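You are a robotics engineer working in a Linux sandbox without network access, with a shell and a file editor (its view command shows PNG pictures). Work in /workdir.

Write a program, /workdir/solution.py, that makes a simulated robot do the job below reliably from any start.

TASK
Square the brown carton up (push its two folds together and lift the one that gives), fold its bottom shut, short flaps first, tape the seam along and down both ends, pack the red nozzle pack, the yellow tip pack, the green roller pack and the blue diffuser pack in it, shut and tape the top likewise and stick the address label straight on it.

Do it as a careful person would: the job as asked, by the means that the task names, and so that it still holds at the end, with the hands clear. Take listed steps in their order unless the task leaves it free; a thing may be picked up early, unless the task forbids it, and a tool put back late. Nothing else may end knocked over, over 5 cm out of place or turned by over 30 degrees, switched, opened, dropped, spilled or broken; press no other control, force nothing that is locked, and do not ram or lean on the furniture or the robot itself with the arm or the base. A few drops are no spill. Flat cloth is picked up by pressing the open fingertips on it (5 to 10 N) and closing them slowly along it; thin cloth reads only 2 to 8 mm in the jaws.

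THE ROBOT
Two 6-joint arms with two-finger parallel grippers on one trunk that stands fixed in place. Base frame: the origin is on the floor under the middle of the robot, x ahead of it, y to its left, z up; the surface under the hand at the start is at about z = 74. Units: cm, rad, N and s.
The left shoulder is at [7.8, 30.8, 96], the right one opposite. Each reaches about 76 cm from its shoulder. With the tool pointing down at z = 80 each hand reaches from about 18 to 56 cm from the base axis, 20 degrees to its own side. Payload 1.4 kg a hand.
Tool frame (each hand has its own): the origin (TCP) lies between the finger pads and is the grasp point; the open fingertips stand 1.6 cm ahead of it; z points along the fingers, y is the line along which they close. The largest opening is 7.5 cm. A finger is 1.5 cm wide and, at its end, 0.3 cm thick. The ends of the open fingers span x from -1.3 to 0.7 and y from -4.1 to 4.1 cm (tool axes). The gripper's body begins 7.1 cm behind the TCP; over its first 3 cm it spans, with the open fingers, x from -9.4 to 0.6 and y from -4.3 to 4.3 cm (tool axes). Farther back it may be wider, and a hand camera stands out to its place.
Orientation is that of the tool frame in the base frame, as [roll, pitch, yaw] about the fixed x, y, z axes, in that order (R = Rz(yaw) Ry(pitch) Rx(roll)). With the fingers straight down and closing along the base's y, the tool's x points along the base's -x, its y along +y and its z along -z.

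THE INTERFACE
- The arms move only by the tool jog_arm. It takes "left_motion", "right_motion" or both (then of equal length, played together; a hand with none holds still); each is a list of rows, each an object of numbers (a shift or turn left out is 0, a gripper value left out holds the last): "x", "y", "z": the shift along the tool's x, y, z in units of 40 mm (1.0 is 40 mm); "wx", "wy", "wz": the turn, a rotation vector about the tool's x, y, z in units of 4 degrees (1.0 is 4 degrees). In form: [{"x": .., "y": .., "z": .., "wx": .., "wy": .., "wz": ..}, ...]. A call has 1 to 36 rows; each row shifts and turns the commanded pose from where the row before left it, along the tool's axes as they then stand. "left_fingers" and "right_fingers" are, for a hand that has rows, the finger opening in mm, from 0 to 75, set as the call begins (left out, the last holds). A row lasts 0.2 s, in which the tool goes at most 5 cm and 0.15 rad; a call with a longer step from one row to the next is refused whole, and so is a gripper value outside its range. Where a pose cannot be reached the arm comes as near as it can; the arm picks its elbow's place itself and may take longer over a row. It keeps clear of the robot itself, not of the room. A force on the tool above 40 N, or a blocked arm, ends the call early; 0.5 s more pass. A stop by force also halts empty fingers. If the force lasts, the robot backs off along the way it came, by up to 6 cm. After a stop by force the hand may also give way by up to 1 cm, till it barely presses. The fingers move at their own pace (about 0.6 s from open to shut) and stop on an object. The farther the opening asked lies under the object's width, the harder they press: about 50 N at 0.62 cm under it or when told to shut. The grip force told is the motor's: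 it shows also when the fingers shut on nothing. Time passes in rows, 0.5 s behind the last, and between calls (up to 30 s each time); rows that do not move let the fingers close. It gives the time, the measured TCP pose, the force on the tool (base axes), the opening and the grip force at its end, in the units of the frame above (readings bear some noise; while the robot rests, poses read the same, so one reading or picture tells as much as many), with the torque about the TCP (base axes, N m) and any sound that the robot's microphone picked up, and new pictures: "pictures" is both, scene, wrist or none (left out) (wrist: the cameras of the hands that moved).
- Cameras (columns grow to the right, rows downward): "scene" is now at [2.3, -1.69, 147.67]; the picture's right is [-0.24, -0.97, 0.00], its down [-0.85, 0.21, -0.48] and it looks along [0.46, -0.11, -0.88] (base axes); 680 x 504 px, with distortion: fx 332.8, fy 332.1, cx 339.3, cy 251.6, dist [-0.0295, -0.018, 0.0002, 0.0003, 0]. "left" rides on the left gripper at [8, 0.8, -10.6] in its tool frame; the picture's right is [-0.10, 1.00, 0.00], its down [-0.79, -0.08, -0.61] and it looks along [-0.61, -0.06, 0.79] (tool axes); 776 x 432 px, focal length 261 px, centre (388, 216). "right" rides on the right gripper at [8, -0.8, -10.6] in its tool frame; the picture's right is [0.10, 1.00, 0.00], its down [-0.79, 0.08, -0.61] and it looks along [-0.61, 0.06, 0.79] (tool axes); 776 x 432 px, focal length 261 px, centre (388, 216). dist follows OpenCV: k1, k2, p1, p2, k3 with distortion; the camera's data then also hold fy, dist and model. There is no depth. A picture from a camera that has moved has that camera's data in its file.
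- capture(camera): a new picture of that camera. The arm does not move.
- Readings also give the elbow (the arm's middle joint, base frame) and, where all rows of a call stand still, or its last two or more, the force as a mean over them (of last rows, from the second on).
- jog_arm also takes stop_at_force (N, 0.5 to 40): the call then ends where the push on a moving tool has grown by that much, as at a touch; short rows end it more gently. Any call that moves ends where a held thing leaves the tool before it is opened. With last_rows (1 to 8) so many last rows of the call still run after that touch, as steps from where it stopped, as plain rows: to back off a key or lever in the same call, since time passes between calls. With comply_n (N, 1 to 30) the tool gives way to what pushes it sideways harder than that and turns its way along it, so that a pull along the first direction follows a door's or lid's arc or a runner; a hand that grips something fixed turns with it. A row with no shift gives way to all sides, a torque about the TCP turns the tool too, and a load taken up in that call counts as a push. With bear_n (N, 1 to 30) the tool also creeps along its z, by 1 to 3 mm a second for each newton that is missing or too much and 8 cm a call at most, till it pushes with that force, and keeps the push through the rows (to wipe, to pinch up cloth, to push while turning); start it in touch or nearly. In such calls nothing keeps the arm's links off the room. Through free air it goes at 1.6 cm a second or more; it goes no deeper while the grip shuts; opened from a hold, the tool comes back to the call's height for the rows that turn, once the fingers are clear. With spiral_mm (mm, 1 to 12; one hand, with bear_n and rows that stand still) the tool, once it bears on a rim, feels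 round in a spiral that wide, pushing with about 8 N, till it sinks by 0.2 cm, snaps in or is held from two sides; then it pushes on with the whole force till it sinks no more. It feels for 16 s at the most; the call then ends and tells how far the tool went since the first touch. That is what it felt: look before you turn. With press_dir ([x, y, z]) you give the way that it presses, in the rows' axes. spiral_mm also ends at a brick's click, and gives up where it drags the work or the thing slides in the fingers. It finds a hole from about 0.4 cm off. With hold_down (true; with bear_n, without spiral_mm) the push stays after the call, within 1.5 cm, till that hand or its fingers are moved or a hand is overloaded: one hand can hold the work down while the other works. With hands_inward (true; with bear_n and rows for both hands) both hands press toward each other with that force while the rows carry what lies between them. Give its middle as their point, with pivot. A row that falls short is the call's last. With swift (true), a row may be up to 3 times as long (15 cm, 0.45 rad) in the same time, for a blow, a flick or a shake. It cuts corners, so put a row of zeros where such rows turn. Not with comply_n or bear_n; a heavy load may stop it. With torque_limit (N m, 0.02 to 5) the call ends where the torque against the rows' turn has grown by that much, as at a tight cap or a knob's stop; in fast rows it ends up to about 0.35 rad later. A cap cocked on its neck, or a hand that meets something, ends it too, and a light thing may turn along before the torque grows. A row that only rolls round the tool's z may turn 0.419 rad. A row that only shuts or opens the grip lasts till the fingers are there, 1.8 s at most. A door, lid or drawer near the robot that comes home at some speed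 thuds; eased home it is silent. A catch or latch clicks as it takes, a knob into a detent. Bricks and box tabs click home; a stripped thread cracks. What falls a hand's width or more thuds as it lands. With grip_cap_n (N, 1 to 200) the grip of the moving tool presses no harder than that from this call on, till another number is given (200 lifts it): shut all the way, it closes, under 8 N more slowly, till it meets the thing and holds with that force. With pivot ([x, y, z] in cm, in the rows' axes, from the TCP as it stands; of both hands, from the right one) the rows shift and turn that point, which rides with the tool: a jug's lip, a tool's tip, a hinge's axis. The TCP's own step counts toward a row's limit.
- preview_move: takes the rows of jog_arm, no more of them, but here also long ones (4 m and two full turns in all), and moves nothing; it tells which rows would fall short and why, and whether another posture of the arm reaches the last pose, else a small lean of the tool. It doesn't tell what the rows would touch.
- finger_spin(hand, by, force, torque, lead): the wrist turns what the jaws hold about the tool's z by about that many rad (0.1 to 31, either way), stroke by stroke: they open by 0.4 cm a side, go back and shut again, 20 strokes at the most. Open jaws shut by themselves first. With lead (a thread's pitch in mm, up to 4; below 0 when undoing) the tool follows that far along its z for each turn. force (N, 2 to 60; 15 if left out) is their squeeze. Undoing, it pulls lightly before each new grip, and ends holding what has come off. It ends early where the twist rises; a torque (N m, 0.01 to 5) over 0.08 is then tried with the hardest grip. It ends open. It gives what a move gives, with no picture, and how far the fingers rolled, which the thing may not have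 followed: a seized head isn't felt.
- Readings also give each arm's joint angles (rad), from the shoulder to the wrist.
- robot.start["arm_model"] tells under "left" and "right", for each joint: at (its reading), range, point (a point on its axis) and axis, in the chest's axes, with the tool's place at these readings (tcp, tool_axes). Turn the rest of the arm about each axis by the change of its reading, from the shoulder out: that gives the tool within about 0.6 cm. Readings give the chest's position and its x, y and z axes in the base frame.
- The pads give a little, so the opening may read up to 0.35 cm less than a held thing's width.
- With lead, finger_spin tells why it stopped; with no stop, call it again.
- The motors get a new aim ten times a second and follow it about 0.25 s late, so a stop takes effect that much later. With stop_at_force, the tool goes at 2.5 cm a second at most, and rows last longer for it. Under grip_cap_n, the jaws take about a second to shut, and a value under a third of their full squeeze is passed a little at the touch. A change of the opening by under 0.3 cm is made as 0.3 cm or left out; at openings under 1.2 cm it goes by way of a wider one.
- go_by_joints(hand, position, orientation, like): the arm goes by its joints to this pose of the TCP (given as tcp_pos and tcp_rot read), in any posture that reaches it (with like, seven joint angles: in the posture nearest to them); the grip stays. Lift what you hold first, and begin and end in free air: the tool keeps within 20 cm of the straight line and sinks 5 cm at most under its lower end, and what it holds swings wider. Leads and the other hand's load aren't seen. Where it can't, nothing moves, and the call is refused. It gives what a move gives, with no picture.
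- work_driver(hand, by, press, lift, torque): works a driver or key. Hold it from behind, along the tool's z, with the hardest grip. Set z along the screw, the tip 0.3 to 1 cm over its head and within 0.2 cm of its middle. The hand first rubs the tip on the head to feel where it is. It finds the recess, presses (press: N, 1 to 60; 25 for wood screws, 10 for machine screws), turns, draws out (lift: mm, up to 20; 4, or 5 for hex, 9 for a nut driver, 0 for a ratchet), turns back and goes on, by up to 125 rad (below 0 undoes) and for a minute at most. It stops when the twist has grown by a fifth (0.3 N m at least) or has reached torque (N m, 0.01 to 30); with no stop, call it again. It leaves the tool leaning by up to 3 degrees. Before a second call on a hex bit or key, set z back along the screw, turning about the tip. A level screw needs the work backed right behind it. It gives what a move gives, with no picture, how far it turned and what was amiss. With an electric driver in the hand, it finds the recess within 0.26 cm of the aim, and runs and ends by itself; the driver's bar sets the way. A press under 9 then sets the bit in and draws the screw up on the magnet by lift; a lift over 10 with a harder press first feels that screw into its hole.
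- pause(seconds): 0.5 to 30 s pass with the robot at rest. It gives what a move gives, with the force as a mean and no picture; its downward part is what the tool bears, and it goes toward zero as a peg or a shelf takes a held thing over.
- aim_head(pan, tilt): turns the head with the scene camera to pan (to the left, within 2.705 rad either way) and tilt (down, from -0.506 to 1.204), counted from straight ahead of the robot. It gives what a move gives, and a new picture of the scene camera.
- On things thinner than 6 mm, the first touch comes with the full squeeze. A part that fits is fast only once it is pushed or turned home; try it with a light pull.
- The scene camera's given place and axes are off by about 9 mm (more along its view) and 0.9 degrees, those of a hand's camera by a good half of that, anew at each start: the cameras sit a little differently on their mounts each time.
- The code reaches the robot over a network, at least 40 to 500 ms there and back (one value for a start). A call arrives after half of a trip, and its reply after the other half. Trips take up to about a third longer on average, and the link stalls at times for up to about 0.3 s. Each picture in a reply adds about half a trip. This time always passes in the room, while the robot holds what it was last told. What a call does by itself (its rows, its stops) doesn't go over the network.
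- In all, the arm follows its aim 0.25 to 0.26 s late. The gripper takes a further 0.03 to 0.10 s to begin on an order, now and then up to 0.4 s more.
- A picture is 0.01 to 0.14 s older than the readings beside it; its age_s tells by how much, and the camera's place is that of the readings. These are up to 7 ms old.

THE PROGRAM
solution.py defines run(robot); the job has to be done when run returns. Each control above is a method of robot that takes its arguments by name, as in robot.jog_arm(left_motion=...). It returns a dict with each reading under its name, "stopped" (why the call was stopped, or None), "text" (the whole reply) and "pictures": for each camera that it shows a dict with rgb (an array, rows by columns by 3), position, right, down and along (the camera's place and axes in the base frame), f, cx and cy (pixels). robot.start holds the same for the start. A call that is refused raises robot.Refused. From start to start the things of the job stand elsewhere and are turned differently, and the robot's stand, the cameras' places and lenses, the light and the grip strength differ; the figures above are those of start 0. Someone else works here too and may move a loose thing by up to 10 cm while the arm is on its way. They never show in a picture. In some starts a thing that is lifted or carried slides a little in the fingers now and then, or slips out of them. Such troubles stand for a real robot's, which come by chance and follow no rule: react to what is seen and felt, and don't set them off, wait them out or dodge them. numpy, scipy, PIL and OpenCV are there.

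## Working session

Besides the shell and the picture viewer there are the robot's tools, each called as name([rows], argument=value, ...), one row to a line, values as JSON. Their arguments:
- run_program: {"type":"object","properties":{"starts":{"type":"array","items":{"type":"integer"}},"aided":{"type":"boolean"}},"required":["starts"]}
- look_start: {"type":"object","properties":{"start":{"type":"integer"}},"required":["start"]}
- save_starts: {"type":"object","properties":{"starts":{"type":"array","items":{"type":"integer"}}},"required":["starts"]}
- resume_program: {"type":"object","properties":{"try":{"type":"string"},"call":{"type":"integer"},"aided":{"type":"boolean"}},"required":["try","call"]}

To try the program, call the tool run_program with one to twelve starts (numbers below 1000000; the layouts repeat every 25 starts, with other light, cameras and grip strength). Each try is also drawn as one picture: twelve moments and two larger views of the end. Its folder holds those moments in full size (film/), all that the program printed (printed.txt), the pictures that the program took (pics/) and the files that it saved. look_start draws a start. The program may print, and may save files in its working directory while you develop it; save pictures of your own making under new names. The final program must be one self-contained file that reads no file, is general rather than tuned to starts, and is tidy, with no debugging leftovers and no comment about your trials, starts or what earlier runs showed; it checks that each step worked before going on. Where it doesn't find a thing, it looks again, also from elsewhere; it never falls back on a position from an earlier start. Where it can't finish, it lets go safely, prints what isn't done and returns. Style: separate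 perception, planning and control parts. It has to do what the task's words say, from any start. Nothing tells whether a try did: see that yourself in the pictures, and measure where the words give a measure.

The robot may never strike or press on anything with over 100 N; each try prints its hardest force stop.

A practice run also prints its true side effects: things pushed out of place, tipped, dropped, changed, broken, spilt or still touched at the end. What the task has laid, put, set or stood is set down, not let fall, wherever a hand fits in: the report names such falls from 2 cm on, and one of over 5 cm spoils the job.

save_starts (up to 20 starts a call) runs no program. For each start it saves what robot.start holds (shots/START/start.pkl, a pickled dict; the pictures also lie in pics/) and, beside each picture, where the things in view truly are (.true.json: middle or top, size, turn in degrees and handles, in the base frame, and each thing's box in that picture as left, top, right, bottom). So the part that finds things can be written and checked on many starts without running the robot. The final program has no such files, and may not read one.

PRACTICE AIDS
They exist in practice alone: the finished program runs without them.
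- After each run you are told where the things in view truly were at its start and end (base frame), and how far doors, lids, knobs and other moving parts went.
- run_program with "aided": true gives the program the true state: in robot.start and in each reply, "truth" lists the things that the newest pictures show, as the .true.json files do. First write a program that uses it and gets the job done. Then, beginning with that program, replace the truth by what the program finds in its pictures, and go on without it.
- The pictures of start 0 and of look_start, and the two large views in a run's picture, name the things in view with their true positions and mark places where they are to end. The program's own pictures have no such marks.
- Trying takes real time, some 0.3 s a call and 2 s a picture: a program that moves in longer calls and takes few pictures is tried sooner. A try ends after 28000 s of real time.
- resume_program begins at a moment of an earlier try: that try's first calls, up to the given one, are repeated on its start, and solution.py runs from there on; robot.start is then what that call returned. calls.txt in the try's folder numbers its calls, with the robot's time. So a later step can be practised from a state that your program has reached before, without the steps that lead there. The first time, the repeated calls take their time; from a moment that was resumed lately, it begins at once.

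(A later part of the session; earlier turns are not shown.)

```bash
cd /workdir; cat src/c_poses.py
```

```text
# --- The flat carton ---

# A fingertip that presses on something flat: where (in that thing's frame) and how the hand leans.
Press = namedtuple("Press", "point lean swing camera")
LEANS = tuple(itertools.product((25, 35, 45, 55, 62, 68), (0, -30, 30), (-1, 1)))


def press_pose(side, frame, press, height=0.0, force=None):
    point = spot(frame, *press.point) + UP * height
    pose = placing(point, leaning(azimuth_from(side, point) + press.swing, press.lean, press.camera), finger_edge(-press.camera))
    return pose if force is None else bearing(side, pose, (point, force))


def plan_press(side, frames, points, blocks, table, touched=()):
    """How a fingertip can press on one of the points of a flat thing all along its frames."""
    def rate(press):
        if not all(within(table, spot(frame, *press.point), 2.5) for frame in frames):
            return -1.0
        poses = [press_pose(side, frame, press) for frame in frames] + [press_pose(side, frames[0], press, 3.0)]
        return fitness(side, poses, hand_balls(side, 0.0), blocks, touched)

    return best_of([Press(point, *lean) for point in points for lean in LEANS], rate,
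                   lambda press: 0.001 * (abs(press.lean - 35) + abs(press.swing)) + 0.01 * (press.camera != INWARD[side])
                   + 0.01 * points.index(press.point))


def plan_pull(pack, blocks, table):
    """Frames and a press by which a fingertip, hooked over a pack's far edge, draws it nearer; None if there are none."""
    for side in sorted(SIDES, key=lambda side: norm(pack.p - SHOULDER[side])):
        for swing in (0, 25, -25):
            away = rot_z(azimuth_from(side, pack.p) + swing) @ AHEAD
            frames = sweep(pack, shifted(pack, -3.5 * away), 3)
            edge = 0.5 / np.abs(pack.R.T @ away / pack.size).max()
            if min(gap_between(block_on(frame, pack.size), blocks) for frame in frames[1:]) > 0.5:
                press = plan_press(side, frames, [tuple(pack.R.T @ away * (edge + 1.3) + UP * (pack.size[2] - 0.4))], blocks, table)
                if press:
                    return frames, {side: press}
    return None


def sweep(start, goal, count=5):
    return [between(start, goal, t) for t in np.linspace(0, 1, count)]


def plan_drag(start, goal, blocks, table):
    """Frames and two presses that drag the flat carton to a goal, or as far towards it as one go allows; None if none do."""
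    points = {"left": [(x, y, 1.1) for y in (5, 8, 0) for x in (0, -4, 4, 9, -9)],
              "right": [(x, y, 1.3) for y in (-19, -15, -23) for x in (0, -4, 4, 9, -9)]}
    for part in (1.0, 0.6, 0.35):
        frames = sweep(start, between(start, goal, part))
        presses = {side: plan_press(side, frames, points[side], blocks, table) for side in SIDES}
        if all(presses.values()) and all(ball_clearance(*[arm_balls(side, press_pose(side, frame, presses[side]), hand_balls(side, 0.0))
                                                          for side in SIDES]) > 2.0 for frame in frames):
            return frames, presses
    return None


FORK_OPENING, OVERBEND, NEAREST_TUBE = 0.5, 141.0, 40.5
BRACING_TIP, FORK_TIP = finger_edge(1), finger_edge(-1, FORK_OPENING)


def bracing_pose(carton, point, angle=0.0, force=np.zeros(3)):
    """The left fingertip at the fold that stays down; it leans and then backs away as the short walls pass an angle."""
    point = point + carton.R @ LEFT * max(0.0, 9.2 * math.tan(math.radians(max(angle - 90, 0))) - 5.0)
    pose = placing(point, leaning(yaw_of(carton.R) - 65, np.interp(angle, (30, 105), (28, 58)), -1), BRACING_TIP)
    return bearing("left", pose, (point, force))


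def fork_pose(carton, point, force=np.zeros(3)):
    """The right fingertips, a little apart, at the fold that gives."""
    return bearing("right", placing(point, leaning(yaw_of(carton.R) + 65, 40, 1), FORK_TIP), (point, force))


def fold_arc(angle, radius=SHORT_WALL):
    """How far the fold that gives has come, in the carton's frame, when the short walls stand at an angle."""
    return vec(0.0, SHORT_WALL - radius * cos(angle), radius * sin(angle) - 0.5)


def plan_squaring_place(carton, station, blocks, table, bother):
    """Where the flat carton is best squared: where it lies, unless a place by the station is worth the bother."""
    def rate(frame):
        braced, giving = spot(frame, 0, FOLD_BRACED, 0), spot(frame, 0, FOLD_GIVING, 0)
        along = frame.R @ LEFT
        if not within(table, [braced + 3 * along, giving - 3 * along, frame.p], 6.0):
            return -1.0
        swept = min(gap_between(flat_block(f), blocks) for f in sweep(carton, frame)[1:]) - min(gap_between(flat_block(carton), blocks), 1.5)
        left = [bracing_pose(frame, braced + 0.5 * UP, angle) for angle in (0, 105, OVERBEND)]
        right = [fork_pose(frame, giving - 3.5 * along)] + [fork_pose(frame, giving + frame.R @ fold_arc(angle)) for angle in (60, OVERBEND)]
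        return min(0.05 + swept / 10, (frame.p[0] - NEAREST_TUBE) / 20, fitness("left", left, hand_balls("left", 0.0), blocks), fitness("right", right, hand_balls("right", FORK_OPENING), blocks))

    def cost(frame):
        offset = frame.p - station.p + 7.0 * LEFT
        return 0.008 * norm(offset * vec(1, 0.7, 0)) + 0.003 * abs(yaw_of(frame.R) + 3) + bother * (frame is not carton)

    places = [on_table(station.p[0] + x, station.p[1] + y, yaw) for x in range(-6, 5, 2) for y in range(-11, 6, 2) for yaw in (-15, -3, 9)]
    return best_of([carton] + places, rate, cost)


# --- Carrying the open tube, which a squeeze would shear, by one of its long bottom flaps ---

# How the left hand nips a flap: from where, how far left of its middle, how far it bends the flap out at first, and
# whether it is the flap that lies on top and then stands at the back (1) or the other one (-1).
Nip = namedtuple("Nip", "azimuth along bend wall")
NIP_DEPTH = 2.3
LYING_NIPS = [Nip(*values, 1) for values in itertools.product(range(-70, -34, 5), (3.5, 4.5), (20, 26, 32))]
STANDING_NIPS = [Nip(*values, 0, -1) for values in itertools.product(range(-50, 11, 10), (0, 3))]


def tube_frame(place, roll):
    """The middle of the tube, rolled so far about the edge over which it comes to stand on a place."""
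    R = place.R @ rot_y(roll)
    return Pose(spot(place, -HALF_WIDTH, 0, 0) + R @ vec(-HALF_TUBE, 0, HALF_WIDTH), R)


def nip_pose(frame, nip, bend=0.0, lift=None, back=0.0):
    """The hand on the flap when that is bent out by an angle; till the jaws shut, the flap may be lifted less than that."""
    hinge = spot(frame, FLAP - HALF_TUBE, nip.along, nip.wall * LONG_FLAPS[0].half)
    point = hinge - frame.R @ rot_y(bend if lift is None else lift) @ AHEAD * (FLAP - NIP_DEPTH + back)
    return Pose(point, frame.R @ rot_y(bend) @ leaning(nip.azimuth, 90, 1))


def plan_carrying(start, end, lying, blocks):
    """The left hand's way that stands the tube on a place, or None; a tube that lies is drawn near while it is low and then
    tipped up. The jaws open at the first pose, are round the flap at the third and shut from the fifth to the last but one."""
    if lying:
        drawn = sweep(Pose(spot(start, HALF_TUBE + HALF_WIDTH, 0, 0), start.R), end)
        frames = [tube_frame(drawn[min(roll // 10, 4)], roll) for roll in range(0, 91, 10)]
    else:
        frames = [shifted(tube_frame(place, 90), UP * height) for place, height in zip(sweep(start, end), (0, 1, 1, 1, 0))]
    solid = Block(*frames[0], vec(HALF_TUBE, HALF_LENGTH, HALF_WIDTH))
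    short_walls = [Block(spot(frames[0], 0, way * HALF_LENGTH, 0), frames[0].R, vec(HALF_TUBE, 0.3, HALF_WIDTH)) for way in (-1, 1)]

    def way(nip):
        taking = [nip_pose(frames[0], nip, nip.bend, nip.bend * lift, back) for lift, back in ((0, 6.2), (0, 5.0), (0, 0), (0.5, 0))]
        taking[0] = shifted(taking[0], frames[0].R @ UP * 2.2 * lying)
        carrying = [shifted(nip_pose(frame, nip, nip.bend * max(1 - k / 3, 0)), -0.4 * UP) for k, frame in enumerate(frames)]
        return taking + carrying + [placing(*nip_pose(frames[-1], nip, -12, 0, 5.5), 3.0 * UP)]

    def rate(nip):
        poses, hand = way(nip), hand_balls("left", FULL_OPENING)
        return min(0.5 * fitness("left", poses[2:3], hand * vec(1, 1, 1, 1.5), short_walls, [solid]) + 0.075,
                   fitness("left", poses[:3] + poses[4:], hand, [*blocks, *ROBOT_BLOCKS]))

    nip = best_of(LYING_NIPS if lying else STANDING_NIPS, rate, lambda nip: 0.001 * (nip.along + nip.bend - nip.azimuth))
    return nip and way(nip)


# --- Squeezing the box between two fingertips; a frame then stands for the point between them ---

Hold = namedtuple("Hold", "pitch lean")
LEVEL_HOLDS = tuple(Hold(pitch, lean) for pitch in range(-30, 100, 10) for lean in (24, 30, 40, 50, 60))
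ROLLING_HOLDS = tuple(Hold(pitch, lean) for pitch in range(50, 95, 5) for lean in (35, 45, 55))
LIGHT_SQUEEZE, FIRM_SQUEEZE, STAND_OFF = 5.5, 8.0, 2.8


def squeeze_pose(side, frame, hold, gap=0.0, force=0.0):
    forward, inward = rot_y(-hold.pitch), INWARD[side] * LEFT
    R = tool_axes(forward @ -UP * cos(hold.lean) + inward * sin(hold.lean), forward @ -AHEAD)
    point = frame.p - frame.R @ inward * (HALF_LENGTH + gap)
    pose = placing(point, frame.R @ R, finger_edge(INWARD[side]))
    return bearing(side, pose, (point, frame.R @ inward * force + 0.5 * UP)) if force else pose


def plan_holds(frames, holds, carton, blocks, least=0.0):
    """For both hands, a hold that lasts through the frames; None if there is none."""
    def rate(side, hold):
        hand = hand_balls(side, 0.0)
        poses = [squeeze_pose(side, frame, hold) for frame in frames[1::2]] + [squeeze_pose(side, frames[k], hold, STAND_OFF) for k in (0, -1)]
        commands = [squeeze_pose(side, frame, hold, 0.0, FIRM_SQUEEZE) for frame in frames[::2]]
        return min(reach_margin(side, *commands), 0.03 + fitness(side, [squeeze_pose(side, frames[0], hold)], hand, [], [carton]),
                   fitness(side, poses, hand, [*blocks, *ROBOT_BLOCKS])) - least

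    chosen = {side: best_of(holds, functools.partial(rate, side), lambda hold: 0.0006 * abs(hold.lean - 43)) for side in SIDES}
    return chosen if all(chosen.values()) else None


def plan_shift(box, goal, form, blocks):
    """Where the box can be slid and turned to, the goal or part of the way, with the frames and holds for it; or None."""
    for part, (aside, least) in itertools.product((1.0, 0.6, 0.35), ((0.0, 0.04), (-4.5, 0.04), (0.0, 0.0), (-4.5, 0.0))):
        place = between(box, goal, part)
        frames = [Pose(spot(frame, aside, 0, form.firm), frame.R) for frame in sweep(box, place)]
        holds = plan_holds(frames, LEVEL_HOLDS, form.solid(box), blocks, least)
        if holds:
            return place, frames, holds
    return None


def plan_roll(start, end, ahead, carton, blocks):
    """Frames and holds that roll the box forward onto the face that lies ahead of the grip; None if none do."""
    high = start.p[2] - TABLE

    def edge(angle):
        return rot_y(angle) @ vec(ahead, 0, -high)

    def landed(angle):
        return Pose(spot(end, -high, 0, 0) - end.R @ edge(angle), end.R)

    for turn in (90, 85, 80, 75, 70):
        frames = [start]
        for t in np.linspace(0, 1, 7):
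            p, R = between(start, landed(turn), t)
            frames.append(Pose(vec(*p[:2], TABLE + 1.5 - edge(turn * t)[2]), R @ rot_y(turn * t)))
        frames += [Pose(landed(angle).p - UP * sink, end.R @ rot_y(turn)) for angle, sink in ((turn, 0), (45 + turn / 2, 0.3), (90, 0.3))]
        holds = plan_holds(frames, ROLLING_HOLDS, carton, blocks, 0.03)
        if holds:
            return frames, holds
    return None


# --- The flaps ---

# The open jaws meet a short flap at two points, which keeps the tube from shearing.
OVERFOLD, SQUARING_OPENING = 143.0, 7.0


def flap_tip(flap, top, angle, radius, back=0.0):
    """Where a fingertip lies on a flap that stands at an angle, in the box's frame."""
    return flap.out * (flap.half - radius * sin(angle) + 0.8 * cos(angle) + back) + UP * (top + flap.rise + radius * cos(angle) + 0.4 * sin(angle))


def contact_pose(side, box, point, axes, force):
    """The command under which a fingertip at a point exerts a force; all is given in the box's frame."""
    return bearing(side, placing(spot(box, *point), box.R @ axes), (spot(box, *point), box.R @ force))


def flap_axes(flap, angle):
    """The hand lies low enough that the fingertips meet the flap, and not the fingers' slippery backs."""
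    return pointing(np.interp(angle, (15, 60, 130), (flap.pitch, 42, 24)), flap.azimuth)


def pincer_poses(box, top, angle, force=0.0):
    """Both hands, each on its short flap."""
    return {flap.side: contact_pose(flap.side, box, flap_tip(flap, top, angle, 6.0), flap_axes(flap, angle),
                                    -force * (flap.out * cos(angle) + UP * sin(angle))) for flap in SHORT_FLAPS}


def pair_of(flap):
    return SHORT_FLAPS if flap in SHORT_FLAPS else LONG_FLAPS


def folding_poses(box, flaps, top, angle, effort=0.0, back=(0.0, 0.0)):
    """The hands on two opposite flaps, or on one flap and against the opposite wall; each may stand back from there."""
    way = np.interp(angle, (0, 15, 75, 90), (10, 15, 68, 88))
    force = effort * np.interp(angle, (0, 15, 30, 45), (2.5, 4.8, 6.0, 6.6))
    poses = {}
    for flap, gap in zip(pair_of(flaps[0]), back):
        if flap in flaps:
            aside = LEFT * (2.0 - INWARD[flap.side] * np.interp(angle, (35, 70), (0.0, 2.2))) * (flap in LONG_FLAPS)
            tip = flap_tip(flap, top, angle, np.interp(angle, (45, 90), (5.7, 5.2)), gap) + aside
            poses[flap.side] = contact_pose(flap.side, box, tip, flap_axes(flap, angle), -force * (flap.out * cos(way) + UP * sin(way)))
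        else:
            wall = flap.out * (flap.half + 0.8 + gap) + UP * (top + flap.rise - 1.8)
            poses[flap.side] = contact_pose(flap.side, box, wall, flap_axes(flap, 0), -force * flap.out * cos(way))
    return poses


def folding_fitness(box, top, choices, blocks):
    steps = [folding_poses(box, flaps, top, *step) for flaps in choices for step in ((0, 0, (2.5, 2.5)), (45, 1), (90, 1.5))]
    return min(fitness(side, poses, hand_balls(side, 0.0), blocks) for side, poses in together(steps).items())


def straddle_pose(box, height, force=0.0):
    """The open left hand with one fingertip on each long flap."""
    point = spot(box, 0, 3.0, height)
    return bearing("left", placing(point, box.R @ pointing(40, -90)), (point, -UP * force))


# --- The packs ---

# Where a pack goes in the box: the hand's place across and along, its lean and pitch, and how far off its middle the pack is held.
Slot = namedtuple("Slot", "across along lean pitch overhang")
SLOTS = {"red": Slot(-2.7, -1.8, -7, 12, 2.4), "yellow": Slot(3.6, -6.0, 12, 34, -1.2),
         "green": Slot(-2.9, -6.2, -7, 34, -0.6), "blue": Slot(4.0, -1.8, 12, 12, 2.0)}
GRIP_HEIGHT, BOX_FLOOR, HOVER = 2.4, 0.7, 5.0

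# How a pack is taken: the hand's azimuth as seen from the pack, its pitch, how far off its middle the pack is held, and
# by how much the jaws turn the pack as they shut.
Pick = namedtuple("Pick", "azimuth pitch overhang skew", defaults=[0])


def pick_pose(pack, pick, height=0.0):
    way = pack.R @ rot_z(pick.azimuth + pick.skew)
    return Pose(pack.p + way @ vec(pick.overhang, 0, GRIP_HEIGHT + height), way @ pointing(pick.pitch))


def picks_of(pack, overhang, skews=(0,)):
    length, width, _ = pack.size
    overhang = float(np.clip(overhang, 1.5 - length / 2, length / 2 - 1.5))
    return [Pick(azimuth, pitch, overhang, skew) for azimuth in range(0, 360, 90 if length < 5.5 else 180)
            for pitch in (6, 12, 20, 27, 34, 40, 45) for skew in skews if (width + 2 * sin(abs(skew))) / cos(skew) < 6.5]


def pick_fitness(side, pack, pick, blocks):
    return fitness(side, [pick_pose(pack, pick), pick_pose(pack, pick, HOVER)], hand_balls(side, FULL_OPENING), blocks)


def plan_pick(name, pack, blocks, least=0.0):
    """How the left hand takes a pack so that it will lie level in its slot, or None."""
    slot = SLOTS[name]
    picks = [pick for pick in picks_of(pack, slot.overhang) if abs(pick.pitch - slot.pitch) <= 22]
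    return best_of(picks, lambda pick: pick_fitness("left", pack, pick, blocks) - least, lambda pick: 0.006 * abs(pick.pitch - slot.pitch))


def plan_set_aside(side, name, pack, blocks, needed, table, standing, margin):
    """A pick and a free place for a pack, outside the needed room, from which the left hand can pack it later; or None."""
    def rate(option):
        pick, place = option
        solid, straight = pack_block(place), pick._replace(skew=0)
        if not within(table, corners(solid), margin) or reach_margin(side, pick_pose(place, straight)) < 0.02:
            return -1.0
        room = min(gap_between(solid, needed) + 2.8 - margin, gap_between(solid, blocks) - margin)
        if room < 0 or not plan_pick(name, place, [*blocks, *standing], 0.04):
            return -1.0
        return min(0.08 + room / 25, usable[pick], pick_fitness(side, place, straight, blocks))

    usable = {pick: pick_fitness(side, pack, pick, blocks) - 0.02 for pick in picks_of(pack, 0.0, (0, 14, -14, 27, -27, 38, -38))}
    picks = sorted((pick for pick in usable if usable[pick] > 0), key=lambda pick: 0.002 * abs(pick.pitch - 25) + 0.005 * abs(pick.skew) - usable[pick])
    options = [(pick, Pack(*on_table(x, y, azimuth - pick.azimuth), pack.size)) for pick in picks[:3] for azimuth in (-90, -45, 0, 45)
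               for x in np.arange(26.0, 66.0, 2.5) for y in np.arange(-10.0, 45.0, 2.5)]
    return best_of(options, rate, lambda option: 0.0012 * norm(option[1].p - vec(42, 38, TABLE)) + 0.003 * abs(option[0].skew))


def packing_way(box, slot):
    """The left hand's poses from above the open box down to a slot."""
    def at(across, along, height, lean, pitch):
        return Pose(spot(box, across, along, height), box.R @ rot_y(-lean) @ pointing(pitch, -90))
    low = BOX_FLOOR + GRIP_HEIGHT
    return [at(0, -5.6, 22.0, 6, 38), at(0, -6.1, 11.5, 3, 36), at(slot.across, slot.along - 0.2, low + 3.5, slot.lean, slot.pitch),
            at(slot.across, slot.along, low, slot.lean, slot.pitch)]


def plan_station(blocks, table):
    """Where the box stands while it is packed and its short flaps are folded."""
    def rate(box):
        packing = [pose for slot in SLOTS.values() for pose in packing_way(box, slot)]
        return min(0.06 + edge_distance(table, corners(box_block(box, 0))) / 25, 0.04 + gap_between(block_on(box, (26, 24, 1)), blocks) / 25,
                   0.04 + fitness("left", packing, hand_balls("left", 0.0), blocks),
                   *(0.04 + folding_fitness(box, top, [[flap] for flap in SHORT_FLAPS], blocks) for top in (BOTTOM_UP, UPRIGHT)))

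    places = [on_table(x, y, 0) for x in range(34, 52) for y in range(-9, 6)]
    return best_of(places, rate, lambda box: 0.004 * norm(box.p - vec(42.5, -3.5, TABLE)))


def room_needed(station):
    """The room that the box and the hands take at the station, with what the box hides behind it."""
    return [block_on(station, (80.0, 60.0, 10.0), x=22.0, y=-12.0)]


# --- The tape gun ---

GUN_GRASP = Pose(vec(-5.8, -1.75, -0.8), pointing(-12, 180))
GUN_MIDDLE, GUN_WEIGHT = vec(2.2, -1.0, 0.0), 5.0
GUN_BALLS = np.array([(3.75 + 3 * cos(a), 0.85 + 3 * sin(a), 0, 3.0) for a in range(0, 360, 60)] + [(11.5, -2.8, 0, 2.8)]
                     + [(14.15, -5.05, z, 1.3) for z in (-1.7, 1.7)] + [(x, -1.75, 0, 1.6) for x in (-14, -11, -8)], float)
GUN_IN_HAND = np.column_stack([(GUN_BALLS[:, :3] - GUN_GRASP.p) @ GUN_GRASP.R, GUN_BALLS[:, 3]])
WALL = HALF_LENGTH + ROLLER_RADIUS

# Where the roller waits behind the box to be looked at: along the seam, above the box's top, and the gun's lean.
LINING_UP = (-17.5, -2.0, -3)


def gun_grasp_pose(gun, height=0.0):
    return Pose(spot(gun, *(GUN_GRASP.p + UP * (GUN_HEIGHT + height))), gun.R @ GUN_GRASP.R)


def carrying(pose):
    """The command under which the right hand stands at a pose with the gun's weight in it."""
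    return bearing("right", pose, (spot(pose, *(GUN_MIDDLE - GUN_GRASP.p) @ GUN_GRASP.R), UP * GUN_WEIGHT))


def gun_fitness(gun, blocks):
    """Above zero where the gun lies so that it can be taken up for taping."""
    return fitness("right", [gun_grasp_pose(gun, height) for height in (0.0, 8.0)], hand_balls("right", 6.0), blocks)


# How the end of the handle is held to tow the gun over the table; as the jaws shut, they turn the gun by skew.
Tow = namedtuple("Tow", "pitch lean skew")
TOW_POINT = vec(-12.8, -1.75, 0.0)


def towing_pose(gun, tow, height=0.0):
    return placing(spot(gun, *TOW_POINT) + UP * (1.8 + height), gun.R @ pointing(tow.pitch, 0, tow.lean))


def turned_about(frame, point, angle):
    """A frame turned about one of its points."""
    return Pose(spot(Pose(spot(frame, *point), frame.R @ rot_z(angle)), *-point), frame.R @ rot_z(angle))


def gun_sweep(start, goal):
    """The gun's frames on a way along which its roll runs straight."""
    ends = [Pose(spot(frame, *GUN_ROLL), frame.R) for frame in (start, goal)]
    return [Pose(spot(frame, *-GUN_ROLL), frame.R) for frame in sweep(*ends)]


def plan_tow(gun, places, suits, cost, blocks, table):
    """The frames and the hold by which the gun is towed to the cheapest of the places that suits; None if none does."""
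    def reached(frame, tow):
        return fitness("right", [towing_pose(frame, tow, height) for height in (0.0, HOVER)], hand_balls("right", 5.5), blocks)

    tows = [Tow(*values) for values in itertools.product((10, 20, 30, 40, 48), (0, -6, -12), (0, -10, -20, -28))]
    starts = {tow: turned_about(gun, TOW_POINT, tow.skew) for tow in tows}
    margins = {tow: reached(starts[tow], tow) for tow in tows}
    room = min(2.0, *(gap_between(part, blocks) for part in gun_blocks(gun)))

    def tow_to(place):
        return best_of([tow for tow in tows if margins[tow] > 0], lambda tow: min(margins[tow], reached(place, tow)),
                       lambda tow: 0.004 * abs(tow.lean) + 0.003 * abs(tow.skew) + 0.0005 * abs(tow.pitch - 25))

    def rate(place):
        margin = suits(place)
        tow = tow_to(place) if margin > 0 else None
        if tow is None:
            return -1.0
        parts = [part for frame in gun_sweep(starts[tow], place)[1:] for part in gun_blocks(frame)]
        return min(margin, margins[tow] + 0.05, reached(place, tow) + 0.05, edge_distance(table, corners(parts[-2])) / 20,
                   0.1 + (min(gap_between(part, blocks) for part in parts) - room) / 10)

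    place = best_of(places, rate, cost)
    return place and (gun_sweep(starts[tow_to(place)], place), tow_to(place))


def plan_tow_ready(gun, blocks, table):
    """A short tow to where the gun can be taken up."""
    places = [shifted(turned_about(gun, GUN_ROLL, turn), vec(x, y, 0)) for x in range(-24, 13, 3) for y in range(-18, 19, 3)
              for turn in range(-21, 90, 7)]
    return plan_tow(gun, places, lambda place: gun_fitness(place, blocks) - 0.07,
                    lambda place: 0.004 * norm(spot(place, *GUN_ROLL) - spot(gun, *GUN_ROLL)) + 0.0012 * angle_between(place.R, gun.R), blocks, table)


def plan_tow_home(gun, home, blocks, table):
    """A tow back to where the gun was found, as closely as the arm can."""
    places = [shifted(turned_about(home, vec(0, 0, 0), turn), vec(x, y, 0)) for x in (0, -1, -2) for y in (0, 1, 2) for turn in range(0, -21, -4)]
    return plan_tow(gun, places, lambda place: 0.1, lambda place: 0.02 * norm(place.p - home.p) + 0.003 * angle_between(place.R, home.R), blocks, table)


def taping_pose(box, at, lean, roller=GUN_ROLLER, force=None):
    """The right hand when the roller is at a point of the box's frame and the gun's handle leans ahead of it by an angle."""
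    way = box.R @ LEFT
    down = -UP * cos(lean) - way * sin(lean)
    R = np.column_stack([down, np.cross(np.cross(UP, way), down), np.cross(UP, way)])
    point = spot(box, *at)
    pose = Pose(point + R @ (GUN_GRASP.p - roller), R @ GUN_GRASP.R)
    if force is None:
        return pose
    return bearing("right", pose, (point + R @ (GUN_MIDDLE - roller), UP * GUN_WEIGHT), (point, box.R @ vec(0, *force)))


def taping_course(box, top):
    """Some poses of the right hand along the tape's course: before the left hand lets go of the flaps, and after it."""
    first = (LINING_UP, (-WALL - 3.5, -5.5, -10), (-WALL - 1.5, 1.2, -10), (-4.0, 1.2, 0))
    second = ((8.0, 1.2, 52), (WALL, 0.0, 52), (WALL, -6.5, 52), (WALL, -6.5, 22), (WALL + 4.0, -5.5, 22))
    return [[taping_pose(box, (0, along, top + height), lean, force=(0, 0)) for along, height, lean in part] for part in (first, second)]


def plan_hold_down(box, top, blocks):
    """A pose of the shut left hand on the taped box that keeps farthest from the gun at the second end."""
    gun_hand = np.vstack([hand_balls("right", 2.6), GUN_IN_HAND])
    gun_arm = np.vstack([arm_balls("right", pose, gun_hand) for pose in taping_course(box, top)[1]])

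    def rate(pose):
        margin = fitness("left", [pose, shifted(pose, UP * 3)], hand_balls("left", 0.0), blocks)
        return margin if margin < 0.03 else min(margin, 0.03 + ball_clearance(arm_balls("left", pose, hand_balls("left", 0.0)), gun_arm) / 100)

    return best_of([placing(spot(box, 3.8, along, top), pointing(pitch, azimuth)) for along in (-3, -1, 1)
                    for pitch in (30, 40, 50) for azimuth in range(-115, -30, 15)], rate)


def plan_taping_place(station, top, blocks, table):
    """Where and how the box stands while its long flaps are folded and it is taped."""
    gun_hand = np.vstack([hand_balls("right", 2.6), GUN_IN_HAND])

    def rate(box):
        course = sum(taping_course(box, top), [])
        margin = min(reach_margin("right", *course), reach_margin("left", straddle_pose(box, top + 9.0), straddle_pose(box, top, 20)),
                     0.1 + edge_distance(table, corners(box_block(box, 0))) / 30)
        for pose in course if margin > 0 else ():
            margin = min(margin, (clearance(arm_balls("right", pose, gun_hand), blocks) - 1.0) / 15)
        if margin <= 0:
            return margin
        swept = min(gap_between(box_block(frame, 1), blocks) for frame in sweep(station, box))
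        return min(margin, swept / 15, 0.04 + folding_fitness(box, top, [LONG_FLAPS], blocks))

    places = [on_table(x, y, yaw) for x in np.arange(35, 53, 1.5) for y in np.arange(-18, 8, 1.5) for yaw in (54, 58)]
    return best_of(places, rate, lambda box: 0.003 * norm(box.p - station.p + 3 * LEFT) + 0.002 * abs(yaw_of(box.R) - 57))


# --- The label ---

# How the label is held: the hand's azimuth as seen from the label, how steeply it dips, and the camera's side.
Pinch = namedtuple("Pinch", "swing dip camera")
LABEL_OVERLAP = 1.8


def label_pose(label, pinch, along, height=0.0):
    """The left hand with its fingertips that far onto the label."""
    tip = spot(label, along - LABEL_LENGTH / 2, 0, FEEDER_HEIGHT + height)
    return placing(tip, leaning(yaw_of(label.R) + pinch.swing, 90 - pinch.dip, pinch.camera))


def laying_pose(box, pinch, back, height, turn=0.0):
    """The left hand holding the label by its end over the box's top."""
    tip = spot(box, 0, LABEL_LENGTH / 2 - LABEL_OVERLAP + back, UPRIGHT + height)
    return placing(tip, leaning(yaw_of(box.R) - 90 + pinch.swing + turn, 90 - max(pinch.dip, 22), pinch.camera))


def plan_label(label, box, blocks, table):
    """A place for the box, best where it stands, and a pinch with which the label can be taken and laid on it; or None."""
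    def rate(option):
        place, pinch = option
        solid = box_block(place, UPRIGHT)
        taking = [label_pose(label, pinch, along, height) for along, height in ((LABEL_OVERLAP, 0), (-2.5, 0), (-6, 5))]
        laying = [laying_pose(place, pinch, back, height) for back, height in ((0, 1.2), (0, 7), (7, 3))]
        margin = min(reach_margin("left", *taking, *laying), 0.1 + edge_distance(table, corners(solid)) / 30)
        if margin < 0:
            return margin
        margin = min(margin, fitness("left", taking, hand_balls("left", 3.0), [solid], blocks),
                     fitness("left", laying, hand_balls("left", 0.0), blocks, [solid]) + 0.05, gap_between(solid, blocks) / 15)
        return margin if margin < 0 or place is box or holdable(*place.p[:2], yaw_of(place.R)) else -1.0

    @functools.lru_cache(maxsize=None)
    def holdable(*place):
        frame = on_table(*place)
        return plan_holds([shifted(frame, UP * shut_form(UPRIGHT).firm)] * 2, LEVEL_HOLDS, box_block(frame, UPRIGHT), blocks, 0.02)

    pinches = [Pinch(*values) for values in itertools.product((0, -10, 10, -20, 20, -30, 30), (14, 20, 26), (1, -1))]
    places = [box] + [on_table(box.p[0] + x, y, yaw) for x in (-6, -3, 0) for y in range(-24, 13, 3) for yaw in (0, 15, 30, 45)]
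    return best_of(list(itertools.product(places, pinches)), rate,
                   lambda option: 0.001 * (abs(option[1].swing) + 2 * abs(option[1].dip - 18)) + 0.002 * norm(option[0].p - box.p)
                   + 0.08 * (option[0] is not box))


def plan_dab(box, blocks):
    """The pose of the shut right hand that presses on a point of the label, as a function of that point and the force."""
    def pose(axes, across, along, height, force=0.0):
        point = spot(box, across, along, UPRIGHT + height)
        return bearing("right", placing(point, box.R @ pointing(*axes)), (point, -UP * force))

    def rate(axes):
        return 0.2 + fitness("right", [pose(axes, x, y, 0.0) for x in (-2.2, 2.2) for y in (-4.0, 4.0)], hand_balls("right", 0.0), blocks)

    axes = max(itertools.product((20, 30, 40, 50), (20, 0, -20, -40)), key=lambda axes: min(rate(axes), 0.3) - 0.001 * (axes[0] - axes[1]))
    return functools.partial(pose, axes)
```

```bash
cd /workdir; sed -n 1,135p src/e_job.py
```

```text
class Roller:
    """Leads the roller of the gun in the right hand round the box; places are in the box's frame."""

    def __init__(self, arms, box):
        self.arms, self.box = arms, box
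        self.roller, self.drift = GUN_ROLLER.copy(), np.zeros(3)

    def gun(self):
        p, R = self.arms.pose("right")
        R = R @ GUN_GRASP.R.T
        return Pose(p + R @ (self.roller - GUN_ROLLER - GUN_GRASP.p), R)

    def place(self):
        return self.box.R.T @ (spot(self.gun(), *GUN_ROLLER) - self.box.p)

    def correct(self, offset):
        """Takes note that the roller truly lies that far from where it was thought to be."""
        self.roller = self.roller + self.gun().R.T @ self.box.R @ offset

    def go(self, along, height, lean, force=(0.0, 0.0), learn=(0.6, 0.0, 0.0)):
        goal = vec(0.0, along, height)
        self.arms.move({"right": taping_pose(self.box, goal + self.drift, lean, self.roller, force)}, step=0.7, turn=4.0)
        self.drift = np.clip(self.drift + vec(*learn) * (goal - self.place()), -3.0, 3.0)


class Job:
    """The steps of the job. Each starts from what is seen, checks its outcome and may be tried again."""

    def __init__(self, robot):
        self.arms = Arms(robot)
        self.eyes = Eyes(robot, self.arms)
        self.bench = Bench()
        self.station = self.gun_home = self.gun_rest = self.held = None
        self.squeeze = LIGHT_SQUEEZE

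    # --- Looking, and getting over trouble ---

    def park(self, *sides):
        self.arms.travel({side: PARKED[side] for side in sides or SIDES}, self.bench.blocks())

    def look_round(self):
        self.park()
        self.eyes.calibrate()
        bench, view = self.bench, self.eyes.scene()
        bench.table = find_table(view)
        bench.leaflet = [solid for solid in [find_leaflet(view, bench.table)] if solid]
        self.see_things()
        expect(len(bench.packs) == len(PACKS), "not all packs are found")
        found = self.eyes.find({"carton": lambda view: find_flat_carton(view, bench.table)})
        bench.carton = on_table(*expect(found, "the flat carton is not found")["carton"])
        self.gun_home = bench.gun

    def see_things(self):
        """Finds the gun, the label and the loose packs; what the carton hides keeps its place. The hands are parked."""
        bench = self.bench
        found = self.eyes.find({"gun": lambda view: find_gun(view, bench.table), "label": lambda view: find_label(view, bench.table)})
        bench.gun = on_table(*found["gun"]) if "gun" in found else expect(bench.gun, "the tape gun is not found")
        bench.label = on_table(*found["label"]) if "label" in found else expect(bench.label, "the label is not found")
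        taken = gun_blocks(bench.gun) + ([bench.solid()] if bench.form is not FLAT else [])
        bench.packs.update(self.eyes.find({name: functools.partial(find_pack, name=name, table=bench.table, taken=taken) for name in bench.loose}))

    def see_carton(self, form=None, near=None):
        """Finds the carton in a form. Returns the further values of that form."""
        bench = self.bench
        bench.form, bench.carton = form or bench.form, near or bench.carton
        found = self.eyes.find({"carton": lambda view: find_carton(view, bench.table, bench.form, bench.carton)})
        values = expect(found, "the carton is not seen as it should be")["carton"]
        bench.carton = on_table(*values[:3])
        return values[3:]

    def approach(self, goals, fingers=None):
        """Brings the hands up to the carton, and makes sure that it has stayed where it was."""
        before = self.bench.carton
        expect(min(reach_margin(side, goal) for side, goal in goals.items()) > -0.05, "the carton is out of reach")
        self.arms.travel(goals, self.bench.blocks(), keep=2.0)
        self.arms.settle(goals, fingers)
        self.see_carton()
        expect(alike(before, self.bench.carton, 1.5, 6.0), "the carton has moved")
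        self.bench.carton = before

    def free_hands(self, tries=3):
        """Takes the pressure off, sets down what is held and parks the hands."""
        arms = self.arms
        try:
            if self.gun_rest and arms.opening("right") < 1.5 or self.held and arms.opening(self.held[0]) < 2.0:
                self.gun_rest = self.held = None
                arms.load = {side: np.zeros((0, 4)) for side in SIDES}
            arms.move({"left": arms.pose("left"), "right": carrying(arms.pose("right")) if self.gun_rest else arms.pose("right")})
            for side in SIDES:
                if not len(arms.load[side]) and 0.6 < arms.opening(side) < 6.5:
                    arms.grip(side, arms.opening(side) + 1.0)
            if self.gun_rest:
                self.park("left")
                self.put_gun()
            if self.held:
                self.put_pack(self.held[-1])
            self.park()
        except Trouble:
            if tries == 1:
                raise
            self.free_hands(tries - 1)

    def attempt(self, step, *arguments, tries=4):
        """Runs a step; after trouble the hands come away and everything is looked at afresh for another try."""
        for left in range(tries, 0, -1):
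            try:
                return step(*arguments)
            except Trouble:
                if left == 1:
                    raise
            self.free_hands()
            self.see_things()
            self.see_carton()

    # --- Loose things on the table ---

    def drag(self, frames, presses, force):
        """Drags a flat thing along its frames and a little beyond, for what the fingertips lag; they are over it."""
        arms = self.arms
        frames = frames + [between(frames[0], frames[-1], 1 + 1.0 / max(norm(frames[-1].p - frames[0].p), 4.0))]

        def hands(frame, before, offsets):
            poses = {}
            for side, press in presses.items():
                way = spot(frame, *press.point) - spot(before, *press.point)
                poses[side] = press_pose(side, shifted(frame, offsets[side]), press, 0.0, force * (0.35 * way / (norm(way) + 0.1) - UP))
            return poses

        arms.move(hands(frames[0], frames[0], dict.fromkeys(presses, np.zeros(3))))
        felt = {side: arms.point(side, finger_edge(-press.camera)) - spot(frames[0], *press.point) for side, press in presses.items()}
        arms.move(together([hands(frame, before, felt) for before, frame in zip(frames, frames[1:])]), step=1.3)
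        arms.move({side: [arms.pose(side), shifted(arms.pose(side), UP * 4.0)] for side in presses}, step=1.5)
```

```bash
cd /workdir; sed -n 222,474p src/e_job.py
```

```text
    # --- Squaring the carton up ---

    def square_up(self):
        bench = self.bench
        self.station = self.station or expect(plan_station(bench.fixtures(), bench.table), "there is no room to work in")
        for turn in range(8):
            lean = 0.0 if bench.form is FLAT else self.see_tube()
            if lean > 81.0 - turn:
                return
            if lean > 45.0 or self.make_room(0.06 * 1.45 ** turn):
                self.open_out() if bench.form is FLAT else self.bend_again()
        raise Trouble("the carton does not become square")

    def make_room(self, bother):
        """Clears the packs away; then drags the flat carton towards a better place, or tells that it lies well enough."""
        bench = self.bench
        place = plan_squaring_place(bench.carton, self.station, bench.blocks("carton", *PACKS), bench.table, bother)
        stays = expect(place, "there is no room to square the carton") is bench.carton
        self.clear_away(room_needed(self.station) + [flat_block(frame) for frame in sweep(bench.carton, place)]
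                        + [block_on(place, (14.0, 21.0, 10.0), x=-2.0, y=FOLD_BRACED + 9.5)])
        if not stays:
            frames, presses = expect(plan_drag(bench.carton, place, bench.blocks("carton"), bench.table), "the carton cannot be dragged")
            self.approach({side: press_pose(side, frames[0], press, 2.8 + 2 * bench.solid().half[2]) for side, press in presses.items()})
            self.drag(frames, presses, 7.0)
            self.see_carton(near=frames[-1])
        return stays

    def see_tube(self):
        """Finds the carton anywhere between flat and square. Returns the angle of its short walls."""
        lean, = self.see_carton()
        self.bench.form = tube_form(lean) if lean > 15.0 else FLAT
        return lean

    def open_out(self):
        """Pushes the two folds of the flat carton together and lifts the one that gives."""
        arms, carton = self.arms, self.bench.carton
        along = carton.R @ LEFT

        def hands(gap, left_height, right_height):
            return {"left": bracing_pose(carton, spot(carton, -0.5, FOLD_BRACED + gap[0], left_height)),
                    "right": fork_pose(carton, spot(carton, -0.5, FOLD_GIVING - gap[1], right_height))}

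        def tips():
            return arms.point("left", BRACING_TIP), arms.point("right", FORK_TIP)

        def apart():
            return (arms.pose("left").p - arms.pose("right").p) @ along

        self.approach(hands((2.3, 3.0), 2.5, 2.5), {"right": FORK_OPENING})
        arms.move(hands((2.3, 3.0), -1.3, -1.3), step=0.5)
        left_floor, right_floor = (tip[2] - TABLE for tip in tips())
        arms.move(together([hands((2.3, 3.0), left_floor + 0.4, right_floor + 0.3), hands((-0.2, -0.7), left_floor + 0.2, right_floor + 0.1)]), step=0.7)
        braced, giving = (vec(*tip[:2], TABLE + floor) for tip, floor in zip(tips(), (left_floor, right_floor)))
        flat = apart()
        for steps in (((4, 0.0), (7, 1.5), (10, 3.0)), ((13, 4.0), (15, 5.5), (15, 7.0)), ((19, 7.0),), ((22, 6.0),)):
            arms.move(together([{"left": bracing_pose(carton, braced, 0, -along * 0.7 * force - UP * 7.0),
                                 "right": fork_pose(carton, giving + UP * lift, along * force - UP * (force * lift / 37 if lift else 2.0))}
                                for force, lift in steps]), step=0.6, turn=2.0)
            if apart() < flat - 2.1:
                break
        self.bench.form = tube_form(40.0)
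        expect(apart() < flat - 2.1 and tips()[1][2] > giving[2] + 2.5, "the fold does not give")
        self.bend_over(carton, braced, giving, 40)

    def bend_again(self):
        arms, carton, (lean,) = self.arms, self.bench.carton, self.bench.form.more
        braced, giving = spot(carton, -0.5, FOLD_BRACED + 0.3, 0.3), spot(carton, -0.5, FOLD_GIVING - 0.3, 0.0)
        self.approach({"left": bracing_pose(carton, braced + carton.R @ vec(0, 2.5, 1.5), lean),
                       "right": fork_pose(carton, giving + carton.R @ (fold_arc(lean) - LEFT * 3.5))}, {"right": FORK_OPENING})
        arms.move({"left": bracing_pose(carton, braced, lean), "right": fork_pose(carton, giving + carton.R @ fold_arc(lean))})
        self.bend_over(carton, braced, giving, int(lean))

    def bend_over(self, carton, braced, giving, start):
        """Leads the fold that gives well past square and holds it there, so that the card springs back to square."""
        def hands(angle, radius=SHORT_WALL, effort=1.0):
            point = giving + carton.R @ fold_arc(angle, radius)
            push = unit(braced - point) * np.interp(angle, (40, 60, 100, 120), (7, 3.5, 2, 0.5)) - UP * np.interp(angle, (100, 120), (0, 2))
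            brace = (carton.R @ -LEFT * np.interp(angle, (40, 60), (5, 2)) - UP * 6.0) * (angle < 118)
            return {"left": bracing_pose(carton, braced + UP * 0.4 * (angle >= 118), angle, brace), "right": fork_pose(carton, point, push * effort)}

        self.arms.move(together([hands(angle) for angle in [*range(start, 114, 10), 117, 122, 128, 134, OVERBEND]]), step=1.2, turn=3.0)
        self.bench.form = tube_form(88.0)
        self.arms.pause(20.0)
        back = [hands(angle, radius, 0.0)["right"] for angle, radius in ((130, 15), (120, 15), (105, 15), (95, 15.3), (85, 15.5), (75, 16), (65, 18.5))]
        self.arms.move({"right": back}, step=1.4)

    # --- Moving the box ---

    def carry_tube(self, way):
        arms = self.arms
        self.approach({"right": PARKED["right"], "left": way[0]}, {"left": FULL_OPENING})
        level, entered, lifted, nipped = (arms.lagging("left", pose) for pose in way[1:5])
        arms.move({"left": [level, entered]}, step=1.2)
        arms.move({"left": lifted}, fingers={"left": 2.5})
        try:
            arms.move({"left": nipped}, fingers={"left": 0.0}, wait=3, grip_cap_n=200.0)
            held = arms.opening("left") > 0.12
            arms.move({"left": way[5:-1] if held else entered}, step=1.2)
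        finally:
            arms.grip("left", FULL_OPENING)
        arms.move({"left": way[-1] if held else way[1::-1]}, step=1.6)
        expect(held, "the flap is not in the jaws")

    def squeeze_along(self, frames, holds, easing=()):
        """Leads the box through frames between two fingertips; through the last frames the squeeze eases by factors."""
        arms = self.arms

        def hands(frame, gap, effort=0.0):
            return {side: squeeze_pose(side, frame, holds[side], gap, self.squeeze * effort) for side in SIDES}

        self.approach(hands(frames[0], STAND_OFF))
        arms.move(together([hands(frames[0], 0.0), hands(frames[0], 0.0, 1.0)]), step=1.1)
        left, right = (arms.point(side, finger_edge(INWARD[side])) for side in SIDES)
        gap = float(np.clip((left - right) @ frames[0].R @ LEFT / 2 - HALF_LENGTH, -1.0, 1.0))
        efforts = [1.0] * (len(frames) - len(easing)) + list(easing)
        arms.move(together([hands(frame, gap, effort) for frame, effort in zip(frames, efforts)]), step=1.1, turn=3.3)
        arms.move(together([hands(frames[-1], gap), hands(frames[-1], STAND_OFF)]), step=1.2)

    def shift_box(self, goal, distance=2.0, angle=6.0):
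        bench = self.bench
        for _ in range(4):
            if alike(bench.carton, goal, distance, angle):
                return
            if not bench.form.floppy:
                beyond = Pose(goal.p, between(bench.carton, goal, 1.06).R)
                place, *way = expect(plan_shift(bench.carton, beyond, bench.form, bench.blocks("carton")), "the box cannot be shifted")
                self.squeeze_along(*way)
            else:
                place = goal
                self.carry_tube(expect(plan_carrying(bench.carton, goal, False, bench.blocks("carton")), "the tube cannot be shifted"))
            self.see_carton(near=place)
        expect(alike(bench.carton, goal, 2 * distance, 2 * angle), "the box does not come to its place")

    def roll_box(self, plan, roll, form, face, behind=0.0):
        """Rolls the box forward by a plan into a form that shows a face on top; its middle ends that far behind the station."""
        bench = self.bench
        way = plan() if alike(bench.carton, self.station, 16.0, 25.0) else None
        if not way:
            self.shift_box(self.station)
            way = expect(plan(), "the box cannot be rolled")
        before = bench.form, bench.carton
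        try:
            roll(way)
        except Trouble:
            self.free_hands()
        try:
            angles = self.see_carton(form, shifted(self.station, -AHEAD * behind))
            expect(top_face(self.eyes.scene(), bench.solid()) == face and min(angles, default=0) > -22.0, "the box has not rolled")
        except Trouble:
            bench.form, bench.carton = before
            raise

    def roll_squeezed(self, grip, ahead, *outcome):
        """Rolls the box between two fingertips that hold it at grip (x, z), onto the face that lies that far ahead of them."""
        bench = self.bench

        def plan():
            start = Pose(spot(bench.carton, grip[0], 0, grip[1]), bench.carton.R)
            return plan_roll(start, self.station, ahead, bench.solid(), bench.blocks("carton"))

        self.squeeze = FIRM_SQUEEZE
        self.roll_box(plan, lambda way: self.squeeze_along(*way, easing=(0.7, 0.45, 0.2)), *outcome)

    def stand_bottom_up(self):
        bench = self.bench
        self.square_up()
        self.roll_box(lambda: plan_carrying(bench.carton, self.station, True, bench.blocks("carton")), self.carry_tube, standing_form(BOTTOM_UP), "open")

    def lay_over(self):
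        self.roll_squeezed((0.0, 11.5), HALF_WIDTH, LYING, "plain", 11.5 - BOTTOM_UP / 2)

    def stand_upright(self):
        self.roll_squeezed((11.5 - BOTTOM_UP / 2, HALF_WIDTH), BOTTOM_UP - 11.5, standing_form(UPRIGHT), "open")

    # --- The flaps ---

    def taping_place(self, top):
        return expect(plan_taping_place(self.station, top, self.bench.fixtures(), self.bench.table), "there is no room to tape in")

    def pinch_short_flaps(self, top):
        """Folds both short flaps at once, far past level so that they stay down. Returns those that do not give."""
        self.shift_box(self.station, 3.0, 10.0)
        arms, box = self.arms, self.bench.carton
        self.approach(pincer_poses(box, top, -35), dict.fromkeys(SIDES, SQUARING_OPENING))
        for angles, opening in (((0, 20, 40, 60, 80, 100), SQUARING_OPENING), ((120,), 3.0), ((OVERFOLD,), 3.0)):
            arms.move(together([pincer_poses(box, top, angle, 3.5 * min(angle / 50, 1)) for angle in angles]), step=1.2, fingers=dict.fromkeys(SIDES, opening))
            goals = pincer_poses(box, top, angles[-1])
            stuck = [flap for flap in SHORT_FLAPS if arms.point(flap.side)[2] > spot(goals[flap.side], *TIP)[2] + 1.2]
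            if stuck:
                arms.move({flap.side: [arms.pose(flap.side), shifted(arms.pose(flap.side), box.R @ flap.out * 3.0 + UP * 7.0)] for flap in SHORT_FLAPS}, step=1.3)
                self.see_carton()
                return stuck
        arms.settle(goals)
        arms.pause(15.0)
        arms.move(together([pincer_poses(box, top, angle) for angle in (120, 100, 80, 60, 30, -10)]), step=1.6, turn=5.0)
        self.see_carton(standing_form(top, len(SHORT_FLAPS)))
        return []

    def fold_short_flaps(self, top):
        for _ in range(3):
            stuck = self.pinch_short_flaps(top)
            if not stuck:
                return
            self.lead_flaps(stuck[:1], top)
        raise Trouble("the short flaps do not stay down")

    def fold_long_flaps(self, top):
        self.shift_box(self.taping_place(top))
        self.lead_flaps(LONG_FLAPS, top)

    def lead_flaps(self, flaps, top):
        """Leads a fingertip along the arc of each flap, a little ahead of the angle that is felt; a hand with no flap braces the box."""
        arms, box, pair = self.arms, self.bench.carton, pair_of(flaps[0])
        folding = np.array([flap in flaps for flap in pair])

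        def beyond():
            """How far the fingertips lie outside their walls, as the box was seen."""
            return np.array([(arms.point(flap.side) - box.p) @ box.R @ flap.out - flap.half - 0.8 for flap in pair])

        def arc():
            """How far the folding fingertips have come in, and how high they are over the hinges."""
            return (touched - beyond()).sum() / len(flaps), np.mean([arms.point(flap.side)[2] - TABLE - top - flap.rise for flap in flaps])

        self.approach(folding_poses(box, flaps, top, 0, back=(2.5, 2.5)), dict.fromkeys(SIDES, SQUARING_OPENING * (pair is SHORT_FLAPS)))
        arms.move(folding_poses(box, flaps, top, 0, 0.8), step=0.8)
        touched = np.clip(beyond(), -1.5, 1.5) * (beyond().sum() > -1.5)
        angle, effort, given = 0.0, 1.0, 0.0
        for _ in range(10):
            goal = min(angle + 20.0, 90.0)
            arms.move(folding_poses(box, flaps, top, goal, effort, touched - given * folding), step=0.8)
            given = (beyond() - touched)[~folding].sum() if goal < 75.0 else given
            felt = 6.0 + math.degrees(math.atan2(*arc()))
            effort = min(effort + 0.2 * (felt < goal - 10.0), 1.8)
            angle = max(felt, angle + 4.0)
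            if goal == 90.0:
                break
        arms.move(folding_poses(box, flaps, top, goal, 1.5, touched - given * folding), step=0.8)
        folded = arc()[0] > 4.3 and all(arms.point(flap.side)[2] < TABLE + top + 2.0 for flap in flaps)
        arms.pause(6.0 if folded else 0.5)
        away = [folding_poses(box, flaps, top, angle, 0.0, touched + np.where(folding, back - given, 2.5 + given))
                for angle, back in ((72, 0), (52, 0), (32, 0), (20, 2.5))]
        arms.move(together(away), step=1.6, turn=5.0)
        self.see_carton(standing_form(top, len(FLAPS)) if folded and pair is LONG_FLAPS else None)
        expect(folded, "a flap does not fold")

    def fold(self, top):
        self.attempt(self.fold_short_flaps, top)
        self.attempt(self.fold_long_flaps, top)

    # --- The tape ---

    def see_gun(self):
```

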